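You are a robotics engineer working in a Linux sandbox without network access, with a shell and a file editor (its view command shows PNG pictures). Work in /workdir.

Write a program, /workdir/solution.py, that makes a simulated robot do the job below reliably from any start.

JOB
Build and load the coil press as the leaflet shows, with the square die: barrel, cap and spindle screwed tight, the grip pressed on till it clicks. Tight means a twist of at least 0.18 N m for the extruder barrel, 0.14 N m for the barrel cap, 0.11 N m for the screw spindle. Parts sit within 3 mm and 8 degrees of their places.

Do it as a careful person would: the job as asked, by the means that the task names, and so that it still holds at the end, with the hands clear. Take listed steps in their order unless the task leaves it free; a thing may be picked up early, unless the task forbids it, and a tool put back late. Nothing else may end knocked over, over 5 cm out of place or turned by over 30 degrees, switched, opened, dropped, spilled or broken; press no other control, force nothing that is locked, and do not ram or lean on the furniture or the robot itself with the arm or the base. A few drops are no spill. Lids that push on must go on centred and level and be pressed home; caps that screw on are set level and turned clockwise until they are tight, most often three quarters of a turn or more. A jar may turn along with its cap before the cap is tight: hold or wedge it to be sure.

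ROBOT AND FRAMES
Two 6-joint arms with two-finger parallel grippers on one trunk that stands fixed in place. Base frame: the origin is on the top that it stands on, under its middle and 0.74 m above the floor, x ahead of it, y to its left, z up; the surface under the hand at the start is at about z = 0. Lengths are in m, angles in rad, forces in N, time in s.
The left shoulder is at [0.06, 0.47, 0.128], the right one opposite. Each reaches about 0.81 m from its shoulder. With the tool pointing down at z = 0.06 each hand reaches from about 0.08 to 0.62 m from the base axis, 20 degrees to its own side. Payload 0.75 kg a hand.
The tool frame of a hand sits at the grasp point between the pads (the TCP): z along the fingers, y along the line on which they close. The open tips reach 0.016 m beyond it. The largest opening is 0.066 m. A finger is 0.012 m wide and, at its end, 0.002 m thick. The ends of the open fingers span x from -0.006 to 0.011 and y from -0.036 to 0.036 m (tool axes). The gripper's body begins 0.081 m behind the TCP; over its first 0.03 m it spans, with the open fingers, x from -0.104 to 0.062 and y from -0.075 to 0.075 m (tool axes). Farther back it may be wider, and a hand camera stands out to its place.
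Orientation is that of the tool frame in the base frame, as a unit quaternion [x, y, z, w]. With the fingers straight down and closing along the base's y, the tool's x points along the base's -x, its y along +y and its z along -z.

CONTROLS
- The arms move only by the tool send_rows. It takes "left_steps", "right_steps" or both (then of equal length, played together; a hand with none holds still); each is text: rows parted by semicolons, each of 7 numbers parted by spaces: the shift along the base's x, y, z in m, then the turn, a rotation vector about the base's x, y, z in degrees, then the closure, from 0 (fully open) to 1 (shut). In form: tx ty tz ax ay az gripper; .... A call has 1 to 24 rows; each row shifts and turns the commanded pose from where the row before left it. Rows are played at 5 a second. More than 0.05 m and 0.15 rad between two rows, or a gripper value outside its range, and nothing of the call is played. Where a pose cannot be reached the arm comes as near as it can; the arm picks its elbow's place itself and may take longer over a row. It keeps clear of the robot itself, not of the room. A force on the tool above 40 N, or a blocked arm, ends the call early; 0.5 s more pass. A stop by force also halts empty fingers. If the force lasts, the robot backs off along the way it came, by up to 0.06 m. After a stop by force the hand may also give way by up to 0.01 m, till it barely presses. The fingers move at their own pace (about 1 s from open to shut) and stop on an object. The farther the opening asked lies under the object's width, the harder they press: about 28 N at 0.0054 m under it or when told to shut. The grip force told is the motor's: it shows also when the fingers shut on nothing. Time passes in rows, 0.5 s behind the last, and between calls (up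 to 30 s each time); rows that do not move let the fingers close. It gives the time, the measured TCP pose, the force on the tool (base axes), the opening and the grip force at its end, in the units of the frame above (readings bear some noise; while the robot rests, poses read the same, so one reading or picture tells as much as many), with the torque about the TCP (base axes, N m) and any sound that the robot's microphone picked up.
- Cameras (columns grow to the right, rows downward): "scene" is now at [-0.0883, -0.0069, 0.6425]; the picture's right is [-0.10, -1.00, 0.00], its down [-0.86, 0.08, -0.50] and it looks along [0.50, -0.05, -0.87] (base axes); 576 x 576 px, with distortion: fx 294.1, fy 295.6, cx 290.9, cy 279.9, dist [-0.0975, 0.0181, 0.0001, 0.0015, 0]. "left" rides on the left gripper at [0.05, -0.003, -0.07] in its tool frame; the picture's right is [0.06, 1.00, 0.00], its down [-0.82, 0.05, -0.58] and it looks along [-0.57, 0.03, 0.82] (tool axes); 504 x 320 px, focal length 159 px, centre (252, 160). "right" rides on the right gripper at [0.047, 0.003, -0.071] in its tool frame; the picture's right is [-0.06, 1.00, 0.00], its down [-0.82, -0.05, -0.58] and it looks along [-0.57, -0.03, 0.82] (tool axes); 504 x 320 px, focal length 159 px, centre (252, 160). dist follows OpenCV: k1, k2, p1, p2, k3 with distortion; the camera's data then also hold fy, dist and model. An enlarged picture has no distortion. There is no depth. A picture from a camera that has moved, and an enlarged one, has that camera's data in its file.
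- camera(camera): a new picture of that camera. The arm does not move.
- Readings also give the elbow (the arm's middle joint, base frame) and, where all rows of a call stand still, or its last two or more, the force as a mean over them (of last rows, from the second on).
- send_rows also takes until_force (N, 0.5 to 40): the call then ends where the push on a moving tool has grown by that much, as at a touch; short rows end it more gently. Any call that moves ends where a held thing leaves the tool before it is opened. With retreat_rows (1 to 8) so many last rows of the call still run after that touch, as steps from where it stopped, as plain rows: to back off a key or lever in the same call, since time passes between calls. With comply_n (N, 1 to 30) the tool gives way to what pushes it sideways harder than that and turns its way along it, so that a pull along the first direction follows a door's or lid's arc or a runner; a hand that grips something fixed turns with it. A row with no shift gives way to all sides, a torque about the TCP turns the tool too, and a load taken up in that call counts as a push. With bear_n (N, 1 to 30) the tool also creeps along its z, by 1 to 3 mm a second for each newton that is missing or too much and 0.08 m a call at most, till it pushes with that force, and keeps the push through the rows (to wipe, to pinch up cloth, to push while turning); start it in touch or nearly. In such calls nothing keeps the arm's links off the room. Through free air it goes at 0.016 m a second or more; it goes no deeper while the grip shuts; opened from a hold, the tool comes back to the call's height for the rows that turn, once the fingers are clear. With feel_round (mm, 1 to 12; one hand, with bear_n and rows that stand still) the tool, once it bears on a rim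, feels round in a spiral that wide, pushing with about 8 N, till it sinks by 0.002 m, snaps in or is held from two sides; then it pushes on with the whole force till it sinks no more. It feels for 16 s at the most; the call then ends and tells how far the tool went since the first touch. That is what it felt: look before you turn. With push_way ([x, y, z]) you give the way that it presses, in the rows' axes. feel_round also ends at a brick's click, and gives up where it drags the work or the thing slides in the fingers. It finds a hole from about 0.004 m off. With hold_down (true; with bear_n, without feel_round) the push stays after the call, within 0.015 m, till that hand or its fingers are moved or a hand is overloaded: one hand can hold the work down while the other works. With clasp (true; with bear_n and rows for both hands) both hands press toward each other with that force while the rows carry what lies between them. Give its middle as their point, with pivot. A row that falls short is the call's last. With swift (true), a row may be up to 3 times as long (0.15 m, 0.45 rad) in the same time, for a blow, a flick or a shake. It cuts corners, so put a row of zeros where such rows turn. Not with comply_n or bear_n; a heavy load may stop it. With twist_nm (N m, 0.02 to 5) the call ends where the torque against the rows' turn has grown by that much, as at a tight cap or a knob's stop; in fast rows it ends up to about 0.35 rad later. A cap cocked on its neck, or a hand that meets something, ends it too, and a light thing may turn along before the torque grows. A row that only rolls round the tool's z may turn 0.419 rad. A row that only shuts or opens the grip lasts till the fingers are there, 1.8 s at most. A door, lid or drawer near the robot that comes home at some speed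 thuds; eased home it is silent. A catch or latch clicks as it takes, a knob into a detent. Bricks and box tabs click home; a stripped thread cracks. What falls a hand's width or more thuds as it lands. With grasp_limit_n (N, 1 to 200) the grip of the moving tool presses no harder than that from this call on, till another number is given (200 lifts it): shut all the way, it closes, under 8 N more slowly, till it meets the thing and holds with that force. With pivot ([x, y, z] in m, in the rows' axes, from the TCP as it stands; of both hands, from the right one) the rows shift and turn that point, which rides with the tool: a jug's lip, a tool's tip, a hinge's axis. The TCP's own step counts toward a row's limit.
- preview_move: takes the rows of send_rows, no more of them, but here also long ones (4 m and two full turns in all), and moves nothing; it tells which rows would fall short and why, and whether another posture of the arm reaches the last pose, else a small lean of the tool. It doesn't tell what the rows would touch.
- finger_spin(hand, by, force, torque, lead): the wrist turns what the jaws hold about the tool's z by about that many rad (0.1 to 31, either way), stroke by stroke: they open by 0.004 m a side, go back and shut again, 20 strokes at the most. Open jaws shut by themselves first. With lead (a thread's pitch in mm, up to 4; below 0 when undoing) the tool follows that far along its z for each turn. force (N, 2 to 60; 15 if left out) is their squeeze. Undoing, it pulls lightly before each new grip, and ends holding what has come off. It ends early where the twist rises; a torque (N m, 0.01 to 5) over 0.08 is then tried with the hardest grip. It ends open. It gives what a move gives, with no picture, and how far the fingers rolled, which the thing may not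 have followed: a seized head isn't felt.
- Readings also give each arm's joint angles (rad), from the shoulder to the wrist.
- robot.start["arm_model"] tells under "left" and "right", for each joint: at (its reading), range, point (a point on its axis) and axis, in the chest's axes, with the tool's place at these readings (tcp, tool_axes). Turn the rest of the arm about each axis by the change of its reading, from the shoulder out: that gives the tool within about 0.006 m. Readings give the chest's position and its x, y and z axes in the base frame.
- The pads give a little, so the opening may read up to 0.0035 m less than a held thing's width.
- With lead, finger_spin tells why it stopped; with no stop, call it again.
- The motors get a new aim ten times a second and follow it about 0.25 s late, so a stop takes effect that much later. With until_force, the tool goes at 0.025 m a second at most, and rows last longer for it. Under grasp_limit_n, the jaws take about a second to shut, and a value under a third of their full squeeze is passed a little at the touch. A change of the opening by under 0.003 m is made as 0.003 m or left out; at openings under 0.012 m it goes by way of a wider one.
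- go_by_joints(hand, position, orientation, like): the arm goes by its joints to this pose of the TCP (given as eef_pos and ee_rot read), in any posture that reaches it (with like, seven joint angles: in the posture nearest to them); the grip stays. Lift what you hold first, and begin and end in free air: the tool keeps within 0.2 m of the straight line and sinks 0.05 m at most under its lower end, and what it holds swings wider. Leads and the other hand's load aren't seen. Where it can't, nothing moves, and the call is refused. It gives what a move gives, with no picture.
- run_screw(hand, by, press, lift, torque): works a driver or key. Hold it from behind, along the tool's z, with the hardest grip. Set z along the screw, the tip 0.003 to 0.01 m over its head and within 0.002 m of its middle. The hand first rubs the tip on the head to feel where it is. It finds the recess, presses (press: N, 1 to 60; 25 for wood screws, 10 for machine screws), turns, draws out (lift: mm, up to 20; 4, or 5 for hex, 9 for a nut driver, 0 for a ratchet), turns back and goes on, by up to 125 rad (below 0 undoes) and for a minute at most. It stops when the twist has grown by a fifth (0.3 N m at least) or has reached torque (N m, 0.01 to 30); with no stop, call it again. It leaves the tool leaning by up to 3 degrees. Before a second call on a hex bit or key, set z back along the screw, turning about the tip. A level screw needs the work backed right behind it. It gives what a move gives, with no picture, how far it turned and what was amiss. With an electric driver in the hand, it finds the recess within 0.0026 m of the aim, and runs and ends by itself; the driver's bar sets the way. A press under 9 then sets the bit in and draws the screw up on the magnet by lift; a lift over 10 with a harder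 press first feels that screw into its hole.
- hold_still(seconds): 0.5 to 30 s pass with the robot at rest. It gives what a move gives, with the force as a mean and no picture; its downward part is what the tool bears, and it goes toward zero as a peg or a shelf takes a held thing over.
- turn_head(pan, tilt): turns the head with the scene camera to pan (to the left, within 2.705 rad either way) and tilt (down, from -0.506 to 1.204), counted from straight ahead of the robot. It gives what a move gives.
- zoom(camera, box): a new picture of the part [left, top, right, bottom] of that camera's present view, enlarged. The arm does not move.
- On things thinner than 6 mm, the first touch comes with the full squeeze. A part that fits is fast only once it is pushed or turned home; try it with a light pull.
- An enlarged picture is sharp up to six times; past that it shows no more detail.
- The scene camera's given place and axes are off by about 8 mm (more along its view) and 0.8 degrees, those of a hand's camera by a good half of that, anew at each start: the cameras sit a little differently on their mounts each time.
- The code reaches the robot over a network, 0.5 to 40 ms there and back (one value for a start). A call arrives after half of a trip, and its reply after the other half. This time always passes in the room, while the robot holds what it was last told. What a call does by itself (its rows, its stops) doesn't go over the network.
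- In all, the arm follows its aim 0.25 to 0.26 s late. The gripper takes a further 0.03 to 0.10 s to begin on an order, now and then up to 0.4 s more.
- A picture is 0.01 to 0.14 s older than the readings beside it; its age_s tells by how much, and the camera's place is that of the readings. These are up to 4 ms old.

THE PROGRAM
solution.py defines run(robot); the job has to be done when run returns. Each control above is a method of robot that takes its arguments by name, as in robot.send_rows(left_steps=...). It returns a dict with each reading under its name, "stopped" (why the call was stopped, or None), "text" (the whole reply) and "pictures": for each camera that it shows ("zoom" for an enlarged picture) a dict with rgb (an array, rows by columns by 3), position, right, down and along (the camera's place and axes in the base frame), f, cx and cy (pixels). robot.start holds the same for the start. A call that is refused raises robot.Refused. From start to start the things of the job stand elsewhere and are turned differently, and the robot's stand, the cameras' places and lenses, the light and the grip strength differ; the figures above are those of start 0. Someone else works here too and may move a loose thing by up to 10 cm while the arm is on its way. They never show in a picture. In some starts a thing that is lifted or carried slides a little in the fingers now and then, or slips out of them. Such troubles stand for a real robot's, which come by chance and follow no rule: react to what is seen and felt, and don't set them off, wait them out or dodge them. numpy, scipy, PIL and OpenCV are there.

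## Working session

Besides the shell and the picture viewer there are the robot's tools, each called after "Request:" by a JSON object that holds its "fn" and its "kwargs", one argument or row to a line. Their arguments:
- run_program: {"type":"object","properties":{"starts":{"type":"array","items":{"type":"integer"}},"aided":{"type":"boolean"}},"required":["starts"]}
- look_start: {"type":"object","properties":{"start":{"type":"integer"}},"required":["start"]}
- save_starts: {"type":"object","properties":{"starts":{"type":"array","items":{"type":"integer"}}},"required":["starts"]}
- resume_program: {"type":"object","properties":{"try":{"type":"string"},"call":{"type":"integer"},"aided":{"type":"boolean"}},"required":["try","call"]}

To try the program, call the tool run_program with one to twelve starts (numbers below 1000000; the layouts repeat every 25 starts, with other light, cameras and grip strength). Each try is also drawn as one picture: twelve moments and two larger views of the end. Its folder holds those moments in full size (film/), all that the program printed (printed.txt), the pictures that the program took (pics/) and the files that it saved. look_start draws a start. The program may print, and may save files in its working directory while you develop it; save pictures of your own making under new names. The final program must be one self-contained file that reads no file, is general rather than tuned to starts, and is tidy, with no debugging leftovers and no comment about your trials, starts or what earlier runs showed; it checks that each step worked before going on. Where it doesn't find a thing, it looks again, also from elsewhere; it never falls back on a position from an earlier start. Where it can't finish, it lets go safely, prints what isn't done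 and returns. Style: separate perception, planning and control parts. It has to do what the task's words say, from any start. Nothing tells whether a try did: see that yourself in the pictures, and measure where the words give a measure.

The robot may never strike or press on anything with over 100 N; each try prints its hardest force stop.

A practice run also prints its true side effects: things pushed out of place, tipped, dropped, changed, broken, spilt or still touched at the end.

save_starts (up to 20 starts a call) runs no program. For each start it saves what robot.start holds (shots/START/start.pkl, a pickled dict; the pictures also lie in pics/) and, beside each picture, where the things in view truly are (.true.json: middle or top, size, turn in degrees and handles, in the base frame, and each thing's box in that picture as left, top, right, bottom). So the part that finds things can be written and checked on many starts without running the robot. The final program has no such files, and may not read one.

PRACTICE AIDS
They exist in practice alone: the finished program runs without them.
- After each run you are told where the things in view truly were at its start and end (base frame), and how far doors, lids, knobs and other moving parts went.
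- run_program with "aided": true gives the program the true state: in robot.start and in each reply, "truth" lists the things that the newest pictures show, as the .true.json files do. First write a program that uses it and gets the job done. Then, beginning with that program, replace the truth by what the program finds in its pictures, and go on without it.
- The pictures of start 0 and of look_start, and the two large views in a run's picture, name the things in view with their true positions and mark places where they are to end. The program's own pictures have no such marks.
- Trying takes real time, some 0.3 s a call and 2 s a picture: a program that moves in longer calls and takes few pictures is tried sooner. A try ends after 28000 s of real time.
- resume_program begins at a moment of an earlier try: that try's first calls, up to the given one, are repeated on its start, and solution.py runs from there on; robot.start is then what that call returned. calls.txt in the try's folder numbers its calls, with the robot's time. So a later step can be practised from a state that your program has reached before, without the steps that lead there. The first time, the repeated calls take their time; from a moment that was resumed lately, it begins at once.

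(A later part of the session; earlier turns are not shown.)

Request:
{"fn": "resume_program", "kwargs": {
  "try": "044_start0",
  "call": 1171,
  "aided": true
}}

```text
start 0: the program ran to its end; ended at 1783 s after 17 calls; force stops 0; side effects: extruder wheel is still touched; picture: runs/045_start0/film.png
truly, at the start (base frame, m): extruder stand middle [0.53, -0.075, 0.046], turned 90.0 degrees; sealing ring middle [0.49, -0.345, 0.023], turned 90.0 degrees; square die middle [0.58, -0.295, 0.023], turned 90.0 degrees; terracotta clay plug middle [0.366, 0.052, 0.018], turned -136.0 degrees; white clay plug middle [0.351, 0.12, 0.016], turned 93.0 degrees; extruder piston middle [0.573, 0.119, 0.022], turned -99.0 degrees; extruder barrel middle [0.436, -0.255, 0.037], turned -52.0 degrees; barrel cap middle [0.395, -0.042, 0.023], turned 157.0 degrees; screw spindle middle [0.446, 0.288, 0.012], turned 10.0 degrees; black hand grip middle [0.549, 0.27, 0.021], turned 152.0 degrees; coil press leaflet middle [0.207, -0.02, 0.133], turned 91.0 degrees; coil press ware board middle [0.51, -0.075, 0.02], turned 90.0 degrees; strap die middle [0.58, -0.225, 0.023], turned 90.0 degrees; teal t-shirt middle [0.382, 0.415, 0.035], its own corners (two of the hem, then the upper outer ends) [[0.462, 0.409, 0.002], [0.383, 0.389, 0.001], [0.364, 0.513, 0.001], [0.442, 0.342, 0.003]], the middle of its top edge [0.289, 0.467, 0.002], 18% lying open; round die middle [0.58, -0.365, 0.023], turned 90.0 degrees; blue towel middle [0.323, -0.541, 0.019], its own corners [[0.266, -0.623, 0.001], [0.216, -0.476, 0.002], [0.312, -0.466, 0.029], [0.437, -0.581, 0.001]], 25% lying open
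truly, at the end (base frame, m): extruder stand middle [0.531, -0.075, 0.046], turned 89.0 degrees; sealing ring middle [0.531, -0.073, 0.064], turned 56.0 degrees; extruder barrel middle [0.531, -0.075, 0.114], turned -14.0 degrees; barrel cap middle [0.531, -0.075, 0.161], turned -66.0 degrees; screw spindle middle [0.531, -0.075, 0.193], turned -155.0 degrees; black hand grip middle [0.532, -0.075, 0.227], turned 32.0 degrees; coil press ware board middle [0.511, -0.075, 0.02], turned 90.0 degrees; strap die middle [0.581, -0.225, 0.023], turned 90.0 degrees; teal t-shirt middle [0.382, 0.415, 0.035], its own corners (two of the hem, then the upper outer ends) [[0.462, 0.409, 0.002], [0.383, 0.389, 0.001], [0.364, 0.513, 0.001], [0.442, 0.342, 0.003]], the middle of its top edge [0.289, 0.467, 0.002], 18% lying open; coil press leaflet middle [0.201, -0.022, 0.133], turned 93.0 degrees; round die middle [0.581, -0.365, 0.023], turned 90.0 degrees; folded teal t-shirt middle [0.545, 0.668, 0.031], turned 91.0 degrees; folded teal t-shirt middle [0.537, 0.663, 0.01], turned 89.0 degrees
 az 40 foot [ -1.06   0.3  207.37] F [13. 14.  9.] Mroll 0.02 Mz -0.06 op 54.8 28  
d grip [532. -75. 230.] y32 t5
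5 az 40 foot [ -1.15  -0.16 205.4 ] F [12. 13. 10.] Mroll 0.03 Mz -0.05 op 54.8 28  
d grip [531. -75. 228.] y32 t4
8 az 40 foot [ -1.05  -0.45 205.28] F [10. 10. 12.] Mroll -0.03 Mz -0.04 op 54.8 28  
d grip [532. -75. 228.] y32 t2
11 az 40 foot [ -0.77  -0.55 205.11] F [ 9. 10. 16.] Mroll -0.05 Mz -0.01 op 54.8 28  
d grip [532. -75. 228.] y32 t1
14 az 40 foot [ -0.62  -0.44 204.91] F [10. 10. 21.] Mroll 0.10 Mz 0.00 op 54.8 28  
d grip [532. -75. 228.] y32 t0
17 az 40 foot [ -0.3   -0.19 204.72] F [ 7.  7. 24.] Mroll 0.09 Mz 0.03 op 54.8 28  
d grip [532. -75. 228.] y32 t0
20 az 40 foot [ -0.52   0.44 203.57] F [ 5.  5. 26.] Mroll 0.08 Mz -0.06 op 54.8 28  ['heard: snap']
d grip [531. -75. 227.] y32 t0
24 az 40 foot [  0.16   0.78 203.23] F [ 4.  6. 31.] Mroll -0.02 Mz 0.06 op 54.8 28  
d grip [532. -75. 227.] y32 t0
t: 1782.6
left_eef_pos: [0.294, 0.5817, 0.2887]
left_ee_rot: [-0.241, 0.97, -0.024, 0.017]
left_wrist_force: [1.1, -0.2, 0.2]
left_mean force: [0.37, 0.13, 0.07]
left_moment: [-0.01, 0.02, 0.02]
left_opening: 0.0659
left_finger_force: 0.1
left_joint angles: [-0.487, -0.325, 0.0, 1.705, 0.056, 1.742, 0.007]
left_elbow: [0.025, 0.4522, 0.4312]
right_eef_pos: [0.5215, -0.0766, 0.2385]
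right_ee_rot: [-0.322, 0.83, 0.142, 0.432]
right_wrist_force: [3.7, 6.3, 30.6]
right_mean force: [4.33, 5.15, 29.31]
right_moment: [-0.12, 0.17, 0.06]
right_opening: 0.0548
right_finger_force: 27.9
right_joint angles: [0.714, 0.307, 0.0, 1.398, -0.047, 0.494, 0.003]
right_elbow: [0.1708, -0.3739, 0.3959]
right joints allow a turn about the tool's z of: [2.967, -2.967]
chest position: [0.0001, -0.0001, 0.1279]
chest axes: [[1.0, 0.0, 0.0005], [0.0, 1.0, 0.0], [-0.0005, 0.0, 1.0]]
head pan, tilt: [-0.096, 1.045]
stops so far: 1, the hardest at 45 N
dict_keys(['stopped', 'text', 't', 'left_eef_pos', 'left_ee_rot', 'left_wrist_force', 'left_mean force', 'left_moment', 'left_opening', 'left_finger_force', 'left_joint angles', 'left_elbow', 'right_eef_pos', 'right_ee_rot', 'right_wrist_force', 'right_mean force', 'right_moment', 'right_opening', 'right_finger_force', 'right_joint angles', 'right_elbow', "right joints allow a turn about the tool's z of", 'chest position', 'chest axes', 'head pan, tilt', 'stops so far', 'truth', 'pictures'])
```

```bash
cd /workdir; ls; ls src; cat src/p0_head.py src/p1_models.py
```

```text
build.py
cr.py
exp
grid.py
jl.py
lg.py
mont.py
pics
runs
shots
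sl.py
solution.py
src
start0
tab.py
view
__pycache__
dev.py
dv.py
dv2.py
dv3.py
dv4.py
dv5.py
kin.py
p0_head.py
p1_models.py
p2_vision.py
p3_planning.py
p4_control.py
p5_job.py
p6_build.py
prog.py
vis0.py
"""Builds and loads the coil press as its leaflet shows.

Parts of this file: geometry, part models, perception, planning, control, the job.
Lengths are in m and angles in rad, except in the part models, which are in mm.
"""
from dataclasses import dataclass
from functools import cached_property
from itertools import product

import cv2
import numpy as np
from scipy.optimize import least_squares
from scipy.spatial.distance import cdist
from scipy.spatial.transform import Rotation


class Trouble(Exception):
    """A step did not work out; the message says what was seen or felt."""


# ======================================================================================
# Geometry
# ======================================================================================

X, Y, Z = np.eye(3)


def rot(vector):
    return Rotation.from_rotvec(vector).as_matrix()


def rotvec(matrix):
    return Rotation.from_matrix(matrix).as_rotvec()


def rot_y(angle):
    c, s = np.cos(angle), np.sin(angle)
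    return np.array([[c, 0, s], [0, 1, 0], [-s, 0, c]])


def rot_z(angle):
    c, s = np.cos(angle), np.sin(angle)
    return np.array([[c, -s, 0], [s, c, 0], [0, 0, 1]])


def norm(vector):
    return float(np.linalg.norm(vector))


def unit(vector):
    return np.asarray(vector, float) / (norm(vector) + 1e-12)


def wrap(angle, period=2 * np.pi):
    return (angle + period / 2) % period - period / 2


def angle_between(a, b):
    return float(np.arccos(np.clip(unit(a) @ unit(b), -1, 1)))


def turn_onto(a, b):
    """The least rotation that takes direction a to direction b."""
    axis = np.cross(a, b)
    if norm(axis) < 1e-9:
        axis = np.cross(a, X if abs(unit(a)[0]) < 0.9 else Y)
    return rot(unit(axis) * angle_between(a, b))


def around(count, start=0.0):
    return start + np.arange(count) * 2 * np.pi / count


def heading(azimuth):
    return np.array([np.cos(azimuth), np.sin(azimuth), 0.0])


class Pose:
    """A rigid transform: rotation R, then shift p."""

    def __init__(self, R=None, p=(0, 0, 0)):
        self.R = np.eye(3) if R is None else R
        self.p = np.array(p, float)

    def __matmul__(self, other):
        return Pose(self.R @ other.R, self.p + self.R @ other.p)

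    def __call__(self, points):
        return np.asarray(points) @ self.R.T + self.p

    @property
    def inv(self):
        return Pose(self.R.T, -self.R.T @ self.p)

    @property
    def axis(self):
        return self.R[:, 2]

    @property
    def yaw(self):
        return float(np.arctan2(self.R[1, 0], self.R[0, 0]))

    def at(self, height):
        """The point that far along the pose's own z."""
        return self.p + height * self.axis

    def shifted(self, shift):
        return Pose(self.R, self.p + shift)

    def turned(self, R, about):
        return Pose(R @ self.R, about + R @ (self.p - about))

    def toward(self, other, share):
        return Pose(rot(share * rotvec(other.R @ self.R.T)) @ self.R,
                    self.p + share * (other.p - self.p))


# ======================================================================================
# Part models (mm; origin on the axis at the lower end, z up as built in)
# ======================================================================================

class Shape:
    """A body of tubes and boxes, with the edges that a picture of it shows.

    tubes: (z0, z1, inner radius, outer radius); boxes: (low corner, high corner);
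    circles: (z, radius); ribs: circles that show only from close by;
    flanks: (z0, z1, radius) of outlines; lines: (end, end);
    screen: another shape in the same frame that may hide these edges.
    """

    def __init__(self, tubes=(), boxes=(), circles=(), ribs=(), flanks=(), lines=(), screen=None):
        self.screen = screen
        self.ribs = np.reshape(ribs, (-1, 2)) / 1000
        self.tubes = np.reshape(tubes, (-1, 4)) / 1000
        self.boxes = np.reshape(boxes, (-1, 2, 3)) / 1000
        self.circles = np.reshape(circles, (-1, 2)) / 1000
        self.flanks = np.reshape(flanks, (-1, 3)) / 1000
        self.lines = np.reshape(lines, (-1, 2, 3)) / 1000

    def contains(self, points, skin=0.0003):
        radius, z = np.hypot(points[..., 0], points[..., 1]), points[..., 2]
        inside = np.zeros(z.shape, bool)
        for z0, z1, inner, outer in self.tubes:
            inside |= ((z > z0 + skin) & (z < z1 - skin) & (radius < outer - skin)
                       & (radius >= (inner + skin if inner else 0)))
        for low, high in self.boxes:
            inside |= ((points > low + skin) & (points < high - skin)).all(-1)
        return inside | self.screen.contains(points) if self.screen else inside

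    def distance(self, points):
        """Signed distance of points from the body, its bores counted as filled."""
        radius, z = np.hypot(points[:, 0], points[:, 1]), points[:, 2]
        excess = [np.column_stack([radius - outer, np.maximum(z0 - z, z - z1)])
                  for z0, z1, _, outer in self.tubes]
        excess += [np.maximum(low - points, points - high) for low, high in self.boxes]
        return np.min([np.linalg.norm(np.maximum(e, 0), axis=1) + np.minimum(e.max(1), 0)
                       for e in excess], axis=0)

    def edges(self, eye, step, close=False):
        """Points and tangents of the edges that can be seen from the point eye."""
        points, tangents, lines = [], [], list(self.lines)
        for z, radius in [*self.circles, *self.ribs] if close else self.circles:
            a = around(max(8, int(2 * np.pi * radius / step)))
            points.append(np.column_stack([radius * np.cos(a), radius * np.sin(a), z + 0 * a]))
            tangents.append(np.column_stack([-np.sin(a), np.cos(a), 0 * a]))
        for z0, z1, radius in self.flanks:
            spread = np.arccos(radius / max(np.hypot(eye[0], eye[1]), radius))
            for side in (-spread, spread) if spread > 0.2 else ():
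                foot = radius * heading(np.arctan2(eye[1], eye[0]) + side)
                lines.append((foot + z0 * Z, foot + z1 * Z))
        for a, b in lines:
            count = max(2, int(norm(b - a) / step))
            points.append(a + np.outer((np.arange(count) + 0.5) / count, b - a))
            tangents.append(np.tile(unit(b - a), (count, 1)))
        points, tangents = np.vstack(points), np.vstack(tangents)
        rays = eye - points
        rays /= np.linalg.norm(rays, axis=1, keepdims=True)
        reach = 0.0008 * 1.16 ** np.arange(34)
        seen = ~self.contains(points[:, None] + rays[:, None] * reach[:, None]).any(1)
        return points[seen], tangents[seen]

    @cached_property
    def hull(self):
        """Points that span the body."""
        points = [outer * heading(a) + z * Z for z0, z1, _, outer in self.tubes
                  for z in (z0, z1) for a in around(16)]
        points += [(x, y, z) for box in self.boxes
                   for x in box[:, 0] for y in box[:, 1] for z in box[:, 2]]
        return np.array(points)

    @cached_property
    def bounds(self):
        return self.hull.min(0), self.hull.max(0)

    @cached_property
    def core(self):
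        """Points well inside the tubes: from any side they show the body's colour."""
        return np.array([(0.65 * outer + 0.35 * inner) * heading(a) + (z0 + k * (z1 - z0)) * Z
                         for z0, z1, inner, outer in self.tubes
                         for k in (0.25, 0.75) for a in around(8, k)])


def stacked(layers, screens=()):
    """One shape out of (shape, height in m) pairs on a common axis, screened by further ones."""
    def gather(name, upward):
        return 1000 * np.concatenate([getattr(shape, name) + height * np.array(upward)
                                      for shape, height in layers])

    return Shape(gather("tubes", (1, 1, 0, 0)), gather("boxes", Z), gather("circles", (1, 0)),
                 gather("ribs", (1, 0)), gather("flanks", (1, 1, 0)), gather("lines", Z),
                 stacked(screens) if screens else None)


def rectangle(x, y, z):
    corners = [(-x, -y, z), (x, -y, z), (x, y, z), (-x, y, z)]
    return list(zip(corners, corners[1:] + corners[:1]))


def block(x, y, z):
    """An upright box with its origin in the middle of its foot."""
    posts = [((a, b, 0), (a, b, z)) for a in (-x, x) for b in (-y, y)]
    return Shape(boxes=[((-x, -y, 0), (x, y, z))],
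                 lines=rectangle(x, y, 0) + rectangle(x, y, z) + posts)


def slug(height, chamfer, bands=()):
    low, high, face = chamfer, height - chamfer, 16 - chamfer
    return Shape(tubes=[(0, height, 0, face), (low, high, 0, 16)], flanks=[(low, high, 16)],
                 circles=[(0, face), (height, face)] + [(z, 16) for z in (low, high, *bands)])


@dataclass(frozen=True, eq=False)
class Part:
    name: str
    colour: str
    shape: Shape
    width: float = 0        # between the fingers when it is held (m, like the next three)
    hold: float = 0         # height of the finger tips on it then
    entry: float = 0        # height over the stand's foot at which its lower end enters
    seat: float = 0         # the same once it is built in
    squeeze: float = 200    # most that the grip may press, N
    twist: float = 0        # what counts as tight if it is screwed on, N m
    two_way: bool = False   # either end may be the top

    @property
    def height(self):
        return float(self.shape.bounds[1][2])

    @property
    def stands(self):
        """Whether it rests on its end when loose."""
        return self.height < 0.05

    @property
    def lies(self):
        """Whether it can rest on its side."""
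        return self.height > 0.6 * self.width > 0.01

    def middle(self, pose):
        return pose.at(self.height / 2)


STAND = Part("stand", "brass", Shape(
    tubes=[(41, 50, 11.8, 35), (50, 64.9, 11.8, 21.5), (64.9, 68, 19.1, 21.6)],
    boxes=[((-75, -55, 0), (75, 55, 13.5)), ((32, -24.5, 0), (46, 24.5, 49)),
           ((-46, -24.5, 0), (-32, 24.5, 49))],
    circles=[(68, 21.57), (68, 19.13), (64.9, 11.84), (64.9, 19.13), (50, 35), (41, 35),
             (50, 21.4)]))
RING = Part("sealing ring", "red", Shape(
    tubes=[(0, 4.9, 22.3, 28)], circles=[(4.9, 28), (4.9, 22.3), (0, 28), (0, 22.3)]),
    0.0057, 0.001, 0.068, 0.050, squeeze=20, two_way=True)
DIE = Part("square die", "brass", Shape(
    tubes=[(0, 9, 0, 18.5)], circles=[(9, 18.5), (0, 18.5)], lines=rectangle(6.7, 6.7, 9)),
    0.037, 0.0035, 0.068, 0.065, two_way=True)
BARREL = Part("extruder barrel", "steel", Shape(
    tubes=[(0, 23, 22.1, 26.8), (19, 95, 17.3, 21)], flanks=[(0, 23, 27.1), (23, 85, 21)],
    circles=[(0, 26.9), (0, 22.1), (23, 26.9), (23, 21), (95, 21), (95, 17.3)]),
    0.042, 0.042, 0.068, 0.0545, twist=0.18)
RED_PLUG = Part("terracotta clay plug", "clay", slug(24, 2),
                0.032, 0.009, 0.150, 0.074, squeeze=4, two_way=True)
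WHITE_PLUG = Part("white clay plug", "white", slug(24, 2),
                  0.032, 0.009, 0.150, 0.098, squeeze=4, two_way=True)
PISTON = Part("extruder piston", "blue", slug(20, 1.6, (8.4, 11.6)),
              0.032, 0.008, 0.150, 0.122, two_way=True)
CAP = Part("barrel cap", "brass", Shape(
    tubes=[(0, 22, 6.4, 26.5)], flanks=[(0, 22, 26.7)], circles=[(22, 26.5), (22, 6.4), (0, 26.5)]),
    0.053, 0.007, 0.150, 0.138, twist=0.14)
SPINDLE = Part("screw spindle", "steel", Shape(
    tubes=[(0, 4, 0, 2.4), (3.2, 50, 0, 5.2), (50.2, 64, 0, 13.7), (50.2, 78, 0, 4.9)],
    circles=[(0, 2.5), (50.6, 13.6), (63.5, 13.6), (77.7, 4.2)],
    flanks=[(4, 48, 5.5), (51, 63, 14), (64, 76.5, 5)],
    ribs=[(z + 3.97 * i, radius) for i in range(11) for z, radius in ((3.2, 5.1), (5.1, 5.87))]),
    0.028, 0.052, 0.160, 0.142, twist=0.11)
GRIP = Part("black hand grip", "black", Shape(
    tubes=[(2, 18, 0, 27.6), (0, 20, 0, 25.9)], circles=[(20, 26.1), (0, 26.1)],
    flanks=[(3, 17, 28.5)]), 0.056, 0.006, 0.220, 0.206)
ORDER = [RING, DIE, BARREL, RED_PLUG, WHITE_PLUG, PISTON, CAP, SPINDLE, GRIP]

BOARD = Part("ware board", None, block(340, 130, 12))
BLOCK = Part("wooden block", None, block(22.5, 22.5, 28))
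RAILS = Part("rails of the ring", None, Shape(
    boxes=[((20.5, -26, -8), (28, 26, 0)), ((-28, -26, -8), (-20.5, 26, 0))]))
LEAFLET = Part("leaflet", "white", Shape(
    boxes=[((-210, -96 + i * 16.5, 0), (210, -72 + i * 16.5, 27 + i * 27)) for i in range(10)]))
MAST = Part("camera mast", None, Shape(tubes=[(0, 700, 0, 45)]))

# A finger's cross sections in the tool frame: z, lowest and highest x, and the inner and
# outer y beyond half of the opening.
FINGER = np.array([(16, -1.3, 8.6, 0, 1.8), (8, -4, 10.2, 0.7, 5.3), (-2, -7.5, 12.2, 1.7, 9.7),
                   (-15, -12, 14.9, 3, 15.3), (-30, -17, 17, 4.4, 28),
                   (-45, -22.5, 19, 5.8, 42), (-60, -28, 21, 7, 42)]) / 1000
PINCH = np.array([0.0036, 0, 0.012])    # midway between the pads


def finger_points(opening, side):
    return np.array([(x, side * (opening / 2 + y), z) for z, *across in FINGER
                     for x in across[:2] for y in across[2:]])


def finger_outline(opening):
    """The edges of both fingers as the hand's camera sees them."""
    corners = np.array([(8.6, 0.03, 15.97), (-1.26, -0.1, 15.58), (-20.65, 5.38, -40),
                        (8.64, 1.6, 15.97), (14.89, 15.31, -15)]) + 500 * opening * Y
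    lines = corners[[(0, 1), (1, 2), (3, 4), (0, 3)],]
    return Shape(boxes=[((0, 0, 0), (0.1, 0.1, 0.1))], lines=[*lines, *lines * [1, -1, 1]])


def ends(part, pose):
    """A part's pose, also seen from its other end if that may be the top."""
    return [pose, pose @ Pose(rot_y(np.pi), part.height * Z)][:1 + part.two_way]


def attitudes(part, middle):
    """Poses in which a loose part may rest with its middle at a point."""
    axes = []
    if part is not SPINDLE:
        axes += [Z] + [unit(Z + 0.45 * heading(a)) for a in around(8)]
    if part.lies:
        axes += [unit(heading(a) + rise * Z) for a in around(24)[:12 if part.two_way else 24]
                 for rise in {BARREL: (-0.08,), SPINDLE: (0, 0.2)}.get(part, (0,))]
    return [Pose(turn_onto(Z, axis) @ rot_z(yaw), middle - axis * part.height / 2)
            for axis in axes for yaw in (around(4) / 4 if part is DIE else [0])]
```

```bash
cd /workdir; cat src/p2_vision.py
```

```text
# ======================================================================================
# Perception
# ======================================================================================

# Mean and spread of log(R/G), log(G/B) and log brightness over the picture's median.
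COLOURS = {
    "brass": ((0.39, 1.10, 0.0), (0.14, 0.33, 3.0)),
    "red": ((1.05, 0.30, 0.0), (0.22, 0.17, 3.0)),
    "clay": ((0.78, 0.55, 0.0), (0.12, 0.14, 3.0)),
    "blue": ((-0.30, -0.45, 0.0), (0.25, 0.28, 3.0)),
    "green": ((-0.08, 0.28, -0.5), (0.09, 0.13, 0.8)),
    "white": ((0.12, 0.23, 0.45), (0.06, 0.08, 0.45)),
    "steel": ((0.14, 0.24, 0.0), (0.09, 0.11, 3.0)),
    "black": ((0.14, 0.18, -1.3), (0.14, 0.20, 0.6)),
}


class View:
    """An undistorted picture and the pose of its camera in the working frame."""

    def __init__(self, picture, pose=None):
        self.rgb = picture["rgb"]
        self.f = picture["f"]
        self.centre = np.array([picture["cx"], picture["cy"]]) - 0.5
        self.pose = pose or camera_pose(picture)
        self.size = np.array(self.rgb.shape[1::-1])
        self.free = np.ones(self.rgb.shape[:2], np.uint8)
        self._maps = {}

    def project(self, points):
        local = (np.asarray(points) - self.pose.p) @ self.pose.R
        return self.f * local[..., :2] / np.maximum(local[..., 2:], 1e-3) + self.centre

    @property
    def matrix(self):
        return np.array([[self.f, 0, self.centre[0]], [0, self.f, self.centre[1]], [0, 0, 1]])

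    def ray(self, pixel):
        return self.pose.R @ np.append((np.asarray(pixel) - self.centre) / self.f, 1)

    def on_level(self, pixel, height):
        ray = self.ray(pixel)
        return self.pose.p + ray * (height - self.pose.p[2]) / ray[2]

    def pixel_size(self, point):
        return float((point - self.pose.p) @ self.pose.axis) / self.f

    def hide(self, points, margin=4):
        """Ignore from now on what lies behind the convex body that the points span."""
        hull = cv2.convexHull(np.clip(self.project(points), -9000, 9000).astype(np.int32))
        cv2.fillConvexPoly(self.free, hull, 0)
        cv2.polylines(self.free, [hull], True, 0, 2 * margin)
        self._maps = {}

    def shows(self, pixels):
        within = ((pixels > 3) & (pixels < self.size - 4)).all(-1)
        x, y = np.clip(np.round(pixels).astype(int), 0, self.size - 1).T
        return within & (self.free[y, x] > 0)

    @cached_property
    def tone(self):
        return cv2.GaussianBlur(np.log(self.rgb.astype(np.float32) + 25), (0, 0), 1.0)

    @cached_property
    def chroma(self):
        level = np.log(cv2.GaussianBlur(self.rgb.astype(np.float32), (0, 0), 1.2) + 4)
        red, green, blue = cv2.split(level)
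        return np.dstack([red - green, green - blue, green - np.percentile(green[::4, ::4], 60)])

    def likeness(self, colour):
        """How well each pixel fits one of the COLOURS, from 0 to 1."""
        if colour not in self._maps:
            mean, spread = np.float32(COLOURS[colour])
            off = (((self.chroma - mean) / spread) ** 2).sum(2)
            self._maps[colour] = 1 / (1 + (off / 3) ** 2)
        return self._maps[colour]

    def oriented_edges(self, shrink):
        """Edge evidence for eight directions of the normal, in a picture shrunk so often."""
        if shrink not in self._maps:
            small = shrunk(self.tone, shrink)
            gx, gy = cv2.Sobel(small, -1, 1, 0) / 8, cv2.Sobel(small, -1, 0, 1) / 8
            xx, yy, xy = (gx * gx).sum(2), (gy * gy).sum(2), (gx * gy).sum(2)
            hidden = shrunk(self.free.astype(np.float32), shrink) < 0.99
            maps = []
            for twice in around(8):
                along = (xx - yy) * np.cos(twice) + 2 * xy * np.sin(twice)
                evidence = np.float32(np.maximum(along, 0) ** 2 / (xx + yy + 0.03 ** 2) ** 2)
                evidence = cv2.blur(cv2.dilate(evidence, np.ones((2, 2))), (2, 2), anchor=(0, 0))
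                maps.append(np.where(hidden, np.float32(0.3), evidence))
            self._maps[shrink] = maps
        return self._maps[shrink]

    def nearest_edges(self, pixels, normals, spread):
        """For each pixel, the offset along its normal to the best edge, and its strength."""
        steps = np.arange(-int(2.5 * spread) - 3, int(2.5 * spread) + 4)
        across = normals[:, ::-1] * [1, -1]
        grid = (pixels[:, None, None] + normals[:, None, None] * steps[:, None, None]
                + across[:, None, None] * np.array([-2, 0, 2])[:, None])
        grid = grid.reshape(len(pixels), -1, 2).astype(np.float32)
        tones = cv2.remap(self.tone, grid, None, cv2.INTER_LINEAR, None, cv2.BORDER_REPLICATE)
        tones = tones.reshape(len(pixels), -1, 3, 3).mean(2)
        slope = np.linalg.norm(tones[:, 2:] - tones[:, :-2], axis=2) / 2
        before, here, after = slope[:, :-2], slope[:, 1:-1], slope[:, 2:]
        strength = ((here >= before) & (here > after)) * here ** 2 / (here ** 2 + 0.025 ** 2)
        best = (strength * np.exp(-0.5 * (steps[2:-2] / spread) ** 2)).argmax(1)
        pick = np.arange(len(pixels)), best
        bend = np.minimum(before[pick] - 2 * here[pick] + after[pick], -1e-9)
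        offsets = steps[2:-2][best] + np.clip(0.5 * (before[pick] - after[pick]) / bend, -1, 1)
        return offsets, strength[pick] * self.shows(pixels + normals * offsets[:, None])


def camera_pose(picture):
    axes = np.column_stack([picture["right"], picture["down"], picture["along"]])
    return Pose(Rotation.from_matrix(axes).as_matrix(), picture["position"])


def overhead(views, low, high, grain=0.0008):
    """Views from one place, joined to a view straight down on the table from low to high."""
    eye = views[0].pose.p
    columns, rows = np.round((np.subtract(high, low) / grain)[::-1]).astype(int)
    cy, cx = (np.array(high) - eye[:2]) / grain
    whole = View({"rgb": np.zeros((rows, columns, 3), np.uint8), "f": eye[2] / grain,
                  "cx": cx, "cy": cy}, Pose(np.column_stack([-Y, -X, -Z]), eye))
    whole.free[:] = 0
    for view in sorted(views, key=lambda view: view.f):
        warp = whole.matrix @ whole.pose.R.T @ view.pose.R @ np.linalg.inv(view.matrix)
        inside = cv2.warpPerspective(np.pad(view.free[3:-3, 3:-3], 3), warp, (columns, rows)) > 0
        whole.rgb[inside] = cv2.warpPerspective(view.rgb, warp, (columns, rows))[inside]
        whole.free[inside] = 1
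    return whole


def shrunk(image, times):
    rows, columns = image.shape[0] // times, image.shape[1] // times
    return cv2.resize(image[:rows * times, :columns * times], (columns, rows),
                      interpolation=cv2.INTER_AREA)


@dataclass
class Sighting:
    pose: Pose
    edges: float = 0.0      # share of the expected edges that the picture bears out
    colour: float = 0.0     # share of the body that has the expected colour
    shown: float = 0.0      # share of the edges that nothing hides

    @property
    def score(self):
        return self.edges * (0.4 + 0.6 * self.colour) * min(1.0, 0.4 + self.shown)


def edges_in_picture(view, shape, pose, spacing, ribs=False):
    """The shape's visible edge points, about spacing pixels apart: place, pixel and normal."""
    size = view.pixel_size(pose(shape.hull.mean(0)))
    points, tangents = shape.edges(pose.inv(view.pose.p), max(spacing * size, 0.0005),
                                   ribs and size < 0.00055)
    points = pose(points)
    pixels = view.project(points)
    along = view.project(points + 1e-4 * tangents @ pose.R.T) - pixels
    along /= np.linalg.norm(along, axis=1, keepdims=True) + 1e-12
    return points, pixels, along[:, ::-1] * [1, -1]


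def slide_to_match(view, shape, colour, pose, radius):
    """Shift a pose across the line of sight, by radius at most, to where it fits best."""
    middle = pose(shape.hull.mean(0))
    size = view.pixel_size(middle)
    shrink = int(np.clip(round(0.0008 / size), 1, 4))
    reach = int(min(radius / (size * shrink), 110)) + 1
    _, pixels, normals = edges_in_picture(view, shape, pose, 4 * shrink)
    maps = view.oriented_edges(shrink)
    bins = np.round(np.arctan2(normals[:, 1], normals[:, 0]) / np.pi * 8).astype(int) % 8

    def gather(layers, places, outside):
        total = np.full((2 * reach + 1,) * 2, outside * len(places), np.float32)
        for layer, (x, y) in zip(layers, np.round((places + 0.5) / shrink - 0.5).astype(int)):
            patch = layer[max(y - reach, 0):max(y + reach + 1, 0),
                          max(x - reach, 0):max(x + reach + 1, 0)]
            top, left = max(reach - y, 0), max(reach - x, 0)
            total[top:top + patch.shape[0], left:left + patch.shape[1]] += patch - outside
        return total / max(len(places), 1)

    score = gather([maps[b] for b in bins], pixels, 0.15)
    if colour:
        tint = shrunk(np.where(view.free, view.likeness(colour), np.float32(0.4)), shrink)
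        core = view.project(pose(shape.core))
        score *= 0.3 + 0.7 * gather([tint] * len(core), core, 0.2)
    row, column = np.unravel_index(score.argmax(), score.shape)
    pixel = view.project(middle) + shrink * np.array([column - reach, row - reach])
    shift = view.pose.p + view.ray(pixel) * size * view.f - middle
    return float(score.max()), pose.shifted(shift)


def fit_edges(view, shape, pose, spreads, prior=None, place_sd=0.02, tilt_sd=0.2):
    """Refine a pose until the shape's edges lie on the picture's, held loosely to a prior."""
    prior = prior or pose
    middle = shape.hull.mean(0)
    for spread in spreads:
        points, pixels, normals = edges_in_picture(view, shape, pose, 4, spread < 3)
        if view.shows(pixels).sum() < 8:
            break
        offsets, weights = view.nearest_edges(pixels, normals, spread)
        weights = weights * view.shows(pixels)
        local = (points - view.pose.p) @ view.pose.R
        depth = local[:, 2:]
        slope = np.hstack([normals, -(normals * local[:, :2]).sum(1, keepdims=True) / depth])
        slope = slope * view.f / depth @ view.pose.R.T
        centre = pose(middle)
        jacobian = np.hstack([slope, np.cross(points - centre, slope)])
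        pull = 2 * spread ** 2 / np.repeat([place_sd, tilt_sd], 3) ** 2
        wanted = np.r_[prior(middle) - centre, rotvec(prior.R @ pose.R.T)]
        step = np.zeros(6)
        for _ in range(4):
            trust = weights / (1 + ((offsets - jacobian @ step) / (0.5 * spread)) ** 2)
            step = np.linalg.solve(jacobian.T * trust @ jacobian + np.diag(pull),
                                   jacobian.T @ (trust * offsets) + pull * wanted)
        pose = pose.turned(rot(step[3:]), centre).shifted(step[:3])
    return pose


def judge(view, shape, colour, pose):
    _, pixels, normals = edges_in_picture(view, shape, pose, 3, True)
    shown = view.shows(pixels)
    if shown.sum() < 8:
        return Sighting(pose)
    offsets, strength = view.nearest_edges(pixels[shown], normals[shown], 1.5)
    tint = 1.0
    if colour:
        core = view.project(pose(shape.core))
        x, y = np.round(core[view.shows(core)]).astype(int).T
        tint = float(view.likeness(colour)[y, x].mean()) if len(x) else 0.5
    return Sighting(pose, float((strength * np.exp(-0.5 * offsets ** 2)).mean()), tint,
                    float(shown.mean()))


def locate(view, shape, colour, guesses, radius, place_sd=0.02, tilt_sd=0.2, keep=4):
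    """The best sighting of a shape within radius of any of the guessed poses."""
    middle = shape.hull.mean(0)
    if radius > 0:
        slid = sorted((slide_to_match(view, shape, colour, guess, radius) for guess in guesses),
                      key=lambda match: -match[0])
        guesses = [pose for _, pose in slid[:keep]]
    wide = float(np.clip(0.0016 / view.pixel_size(guesses[0](middle)), 2.5, 7))

    def refine(pose, prior, first):
        spreads = np.geomspace(first, 1.3, 3 + int(first))
        return judge(view, shape, colour,
                     fit_edges(view, shape, pose, spreads, prior, place_sd, tilt_sd)), prior

    best, prior = max((refine(pose, pose, wide) for pose in guesses), key=lambda s: s[0].score)
    # Distance and the tilt toward the camera show least, so start again from others.
    first, centre = best.pose, best.pose(middle)
    sight = centre - view.pose.p
    hinge = unit(np.cross(first.axis, sight))
    tilts = (-0.16, -0.08, 0, 0.08, 0.16) if len(shape.ribs) and tilt_sd > 0.05 else (0,)
    for share, tilt in product((-0.08, -0.045, -0.02, 0, 0.02, 0.045, 0.08), tilts):
        if abs(share) * norm(sight) < 2 * place_sd:
            start = first.turned(rot(tilt * hinge), centre).shifted(share * sight)
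            if radius > 0:
                _, start = slide_to_match(view, shape, None, start, 0.003)
            best = max(best, refine(start, prior, max(wide / 2, 2))[0], key=lambda s: s.score)
    return best


def find_mount(view, opening):
    """The hand camera's true pose in the tool frame, from where it sees the fingers."""
    guesses = [Pose(p=depth * view.pose.axis) for depth in np.arange(-0.02, 0.021, 0.002)]
    fingers = locate(view, finger_outline(opening), None, guesses, 0.02, 0.006, 0.004, keep=5)
    return fingers.pose.inv @ view.pose, fingers.edges


def fit_offsets(chain, sightings, stand):
    """Joint zero errors that make all sightings of the upright stand agree, and its place.

    A sighting is the joint angles as read and the stand's pose in the tool frame.
    """
    doubt = np.radians([2.5, 1.5, 1.5, 5, 4, 4])

    def misfit(unknown):
        offsets, boss = unknown[:6], unknown[6:]
        seen = [chain.forward(q + offsets) @ pose for q, pose in sightings]
        return np.concatenate([offsets / doubt, (boss - stand.at(0.06)) / [0.008, 0.008, 0.003],
                               *(np.r_[(pose.at(0.06) - boss) / 0.0007, pose.axis[:2] / 0.008]
                                 for pose in seen)])

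    fit = least_squares(misfit, np.r_[np.zeros(6), stand.at(0.06)], x_scale=0.01)
    fit = least_squares(misfit, fit.x, x_scale=0.01, loss="soft_l1")
    return fit.x[:6], Pose(stand.R, fit.x[6:] - 0.06 * Z), float(np.median(np.abs(fit.fun[9:])))
```

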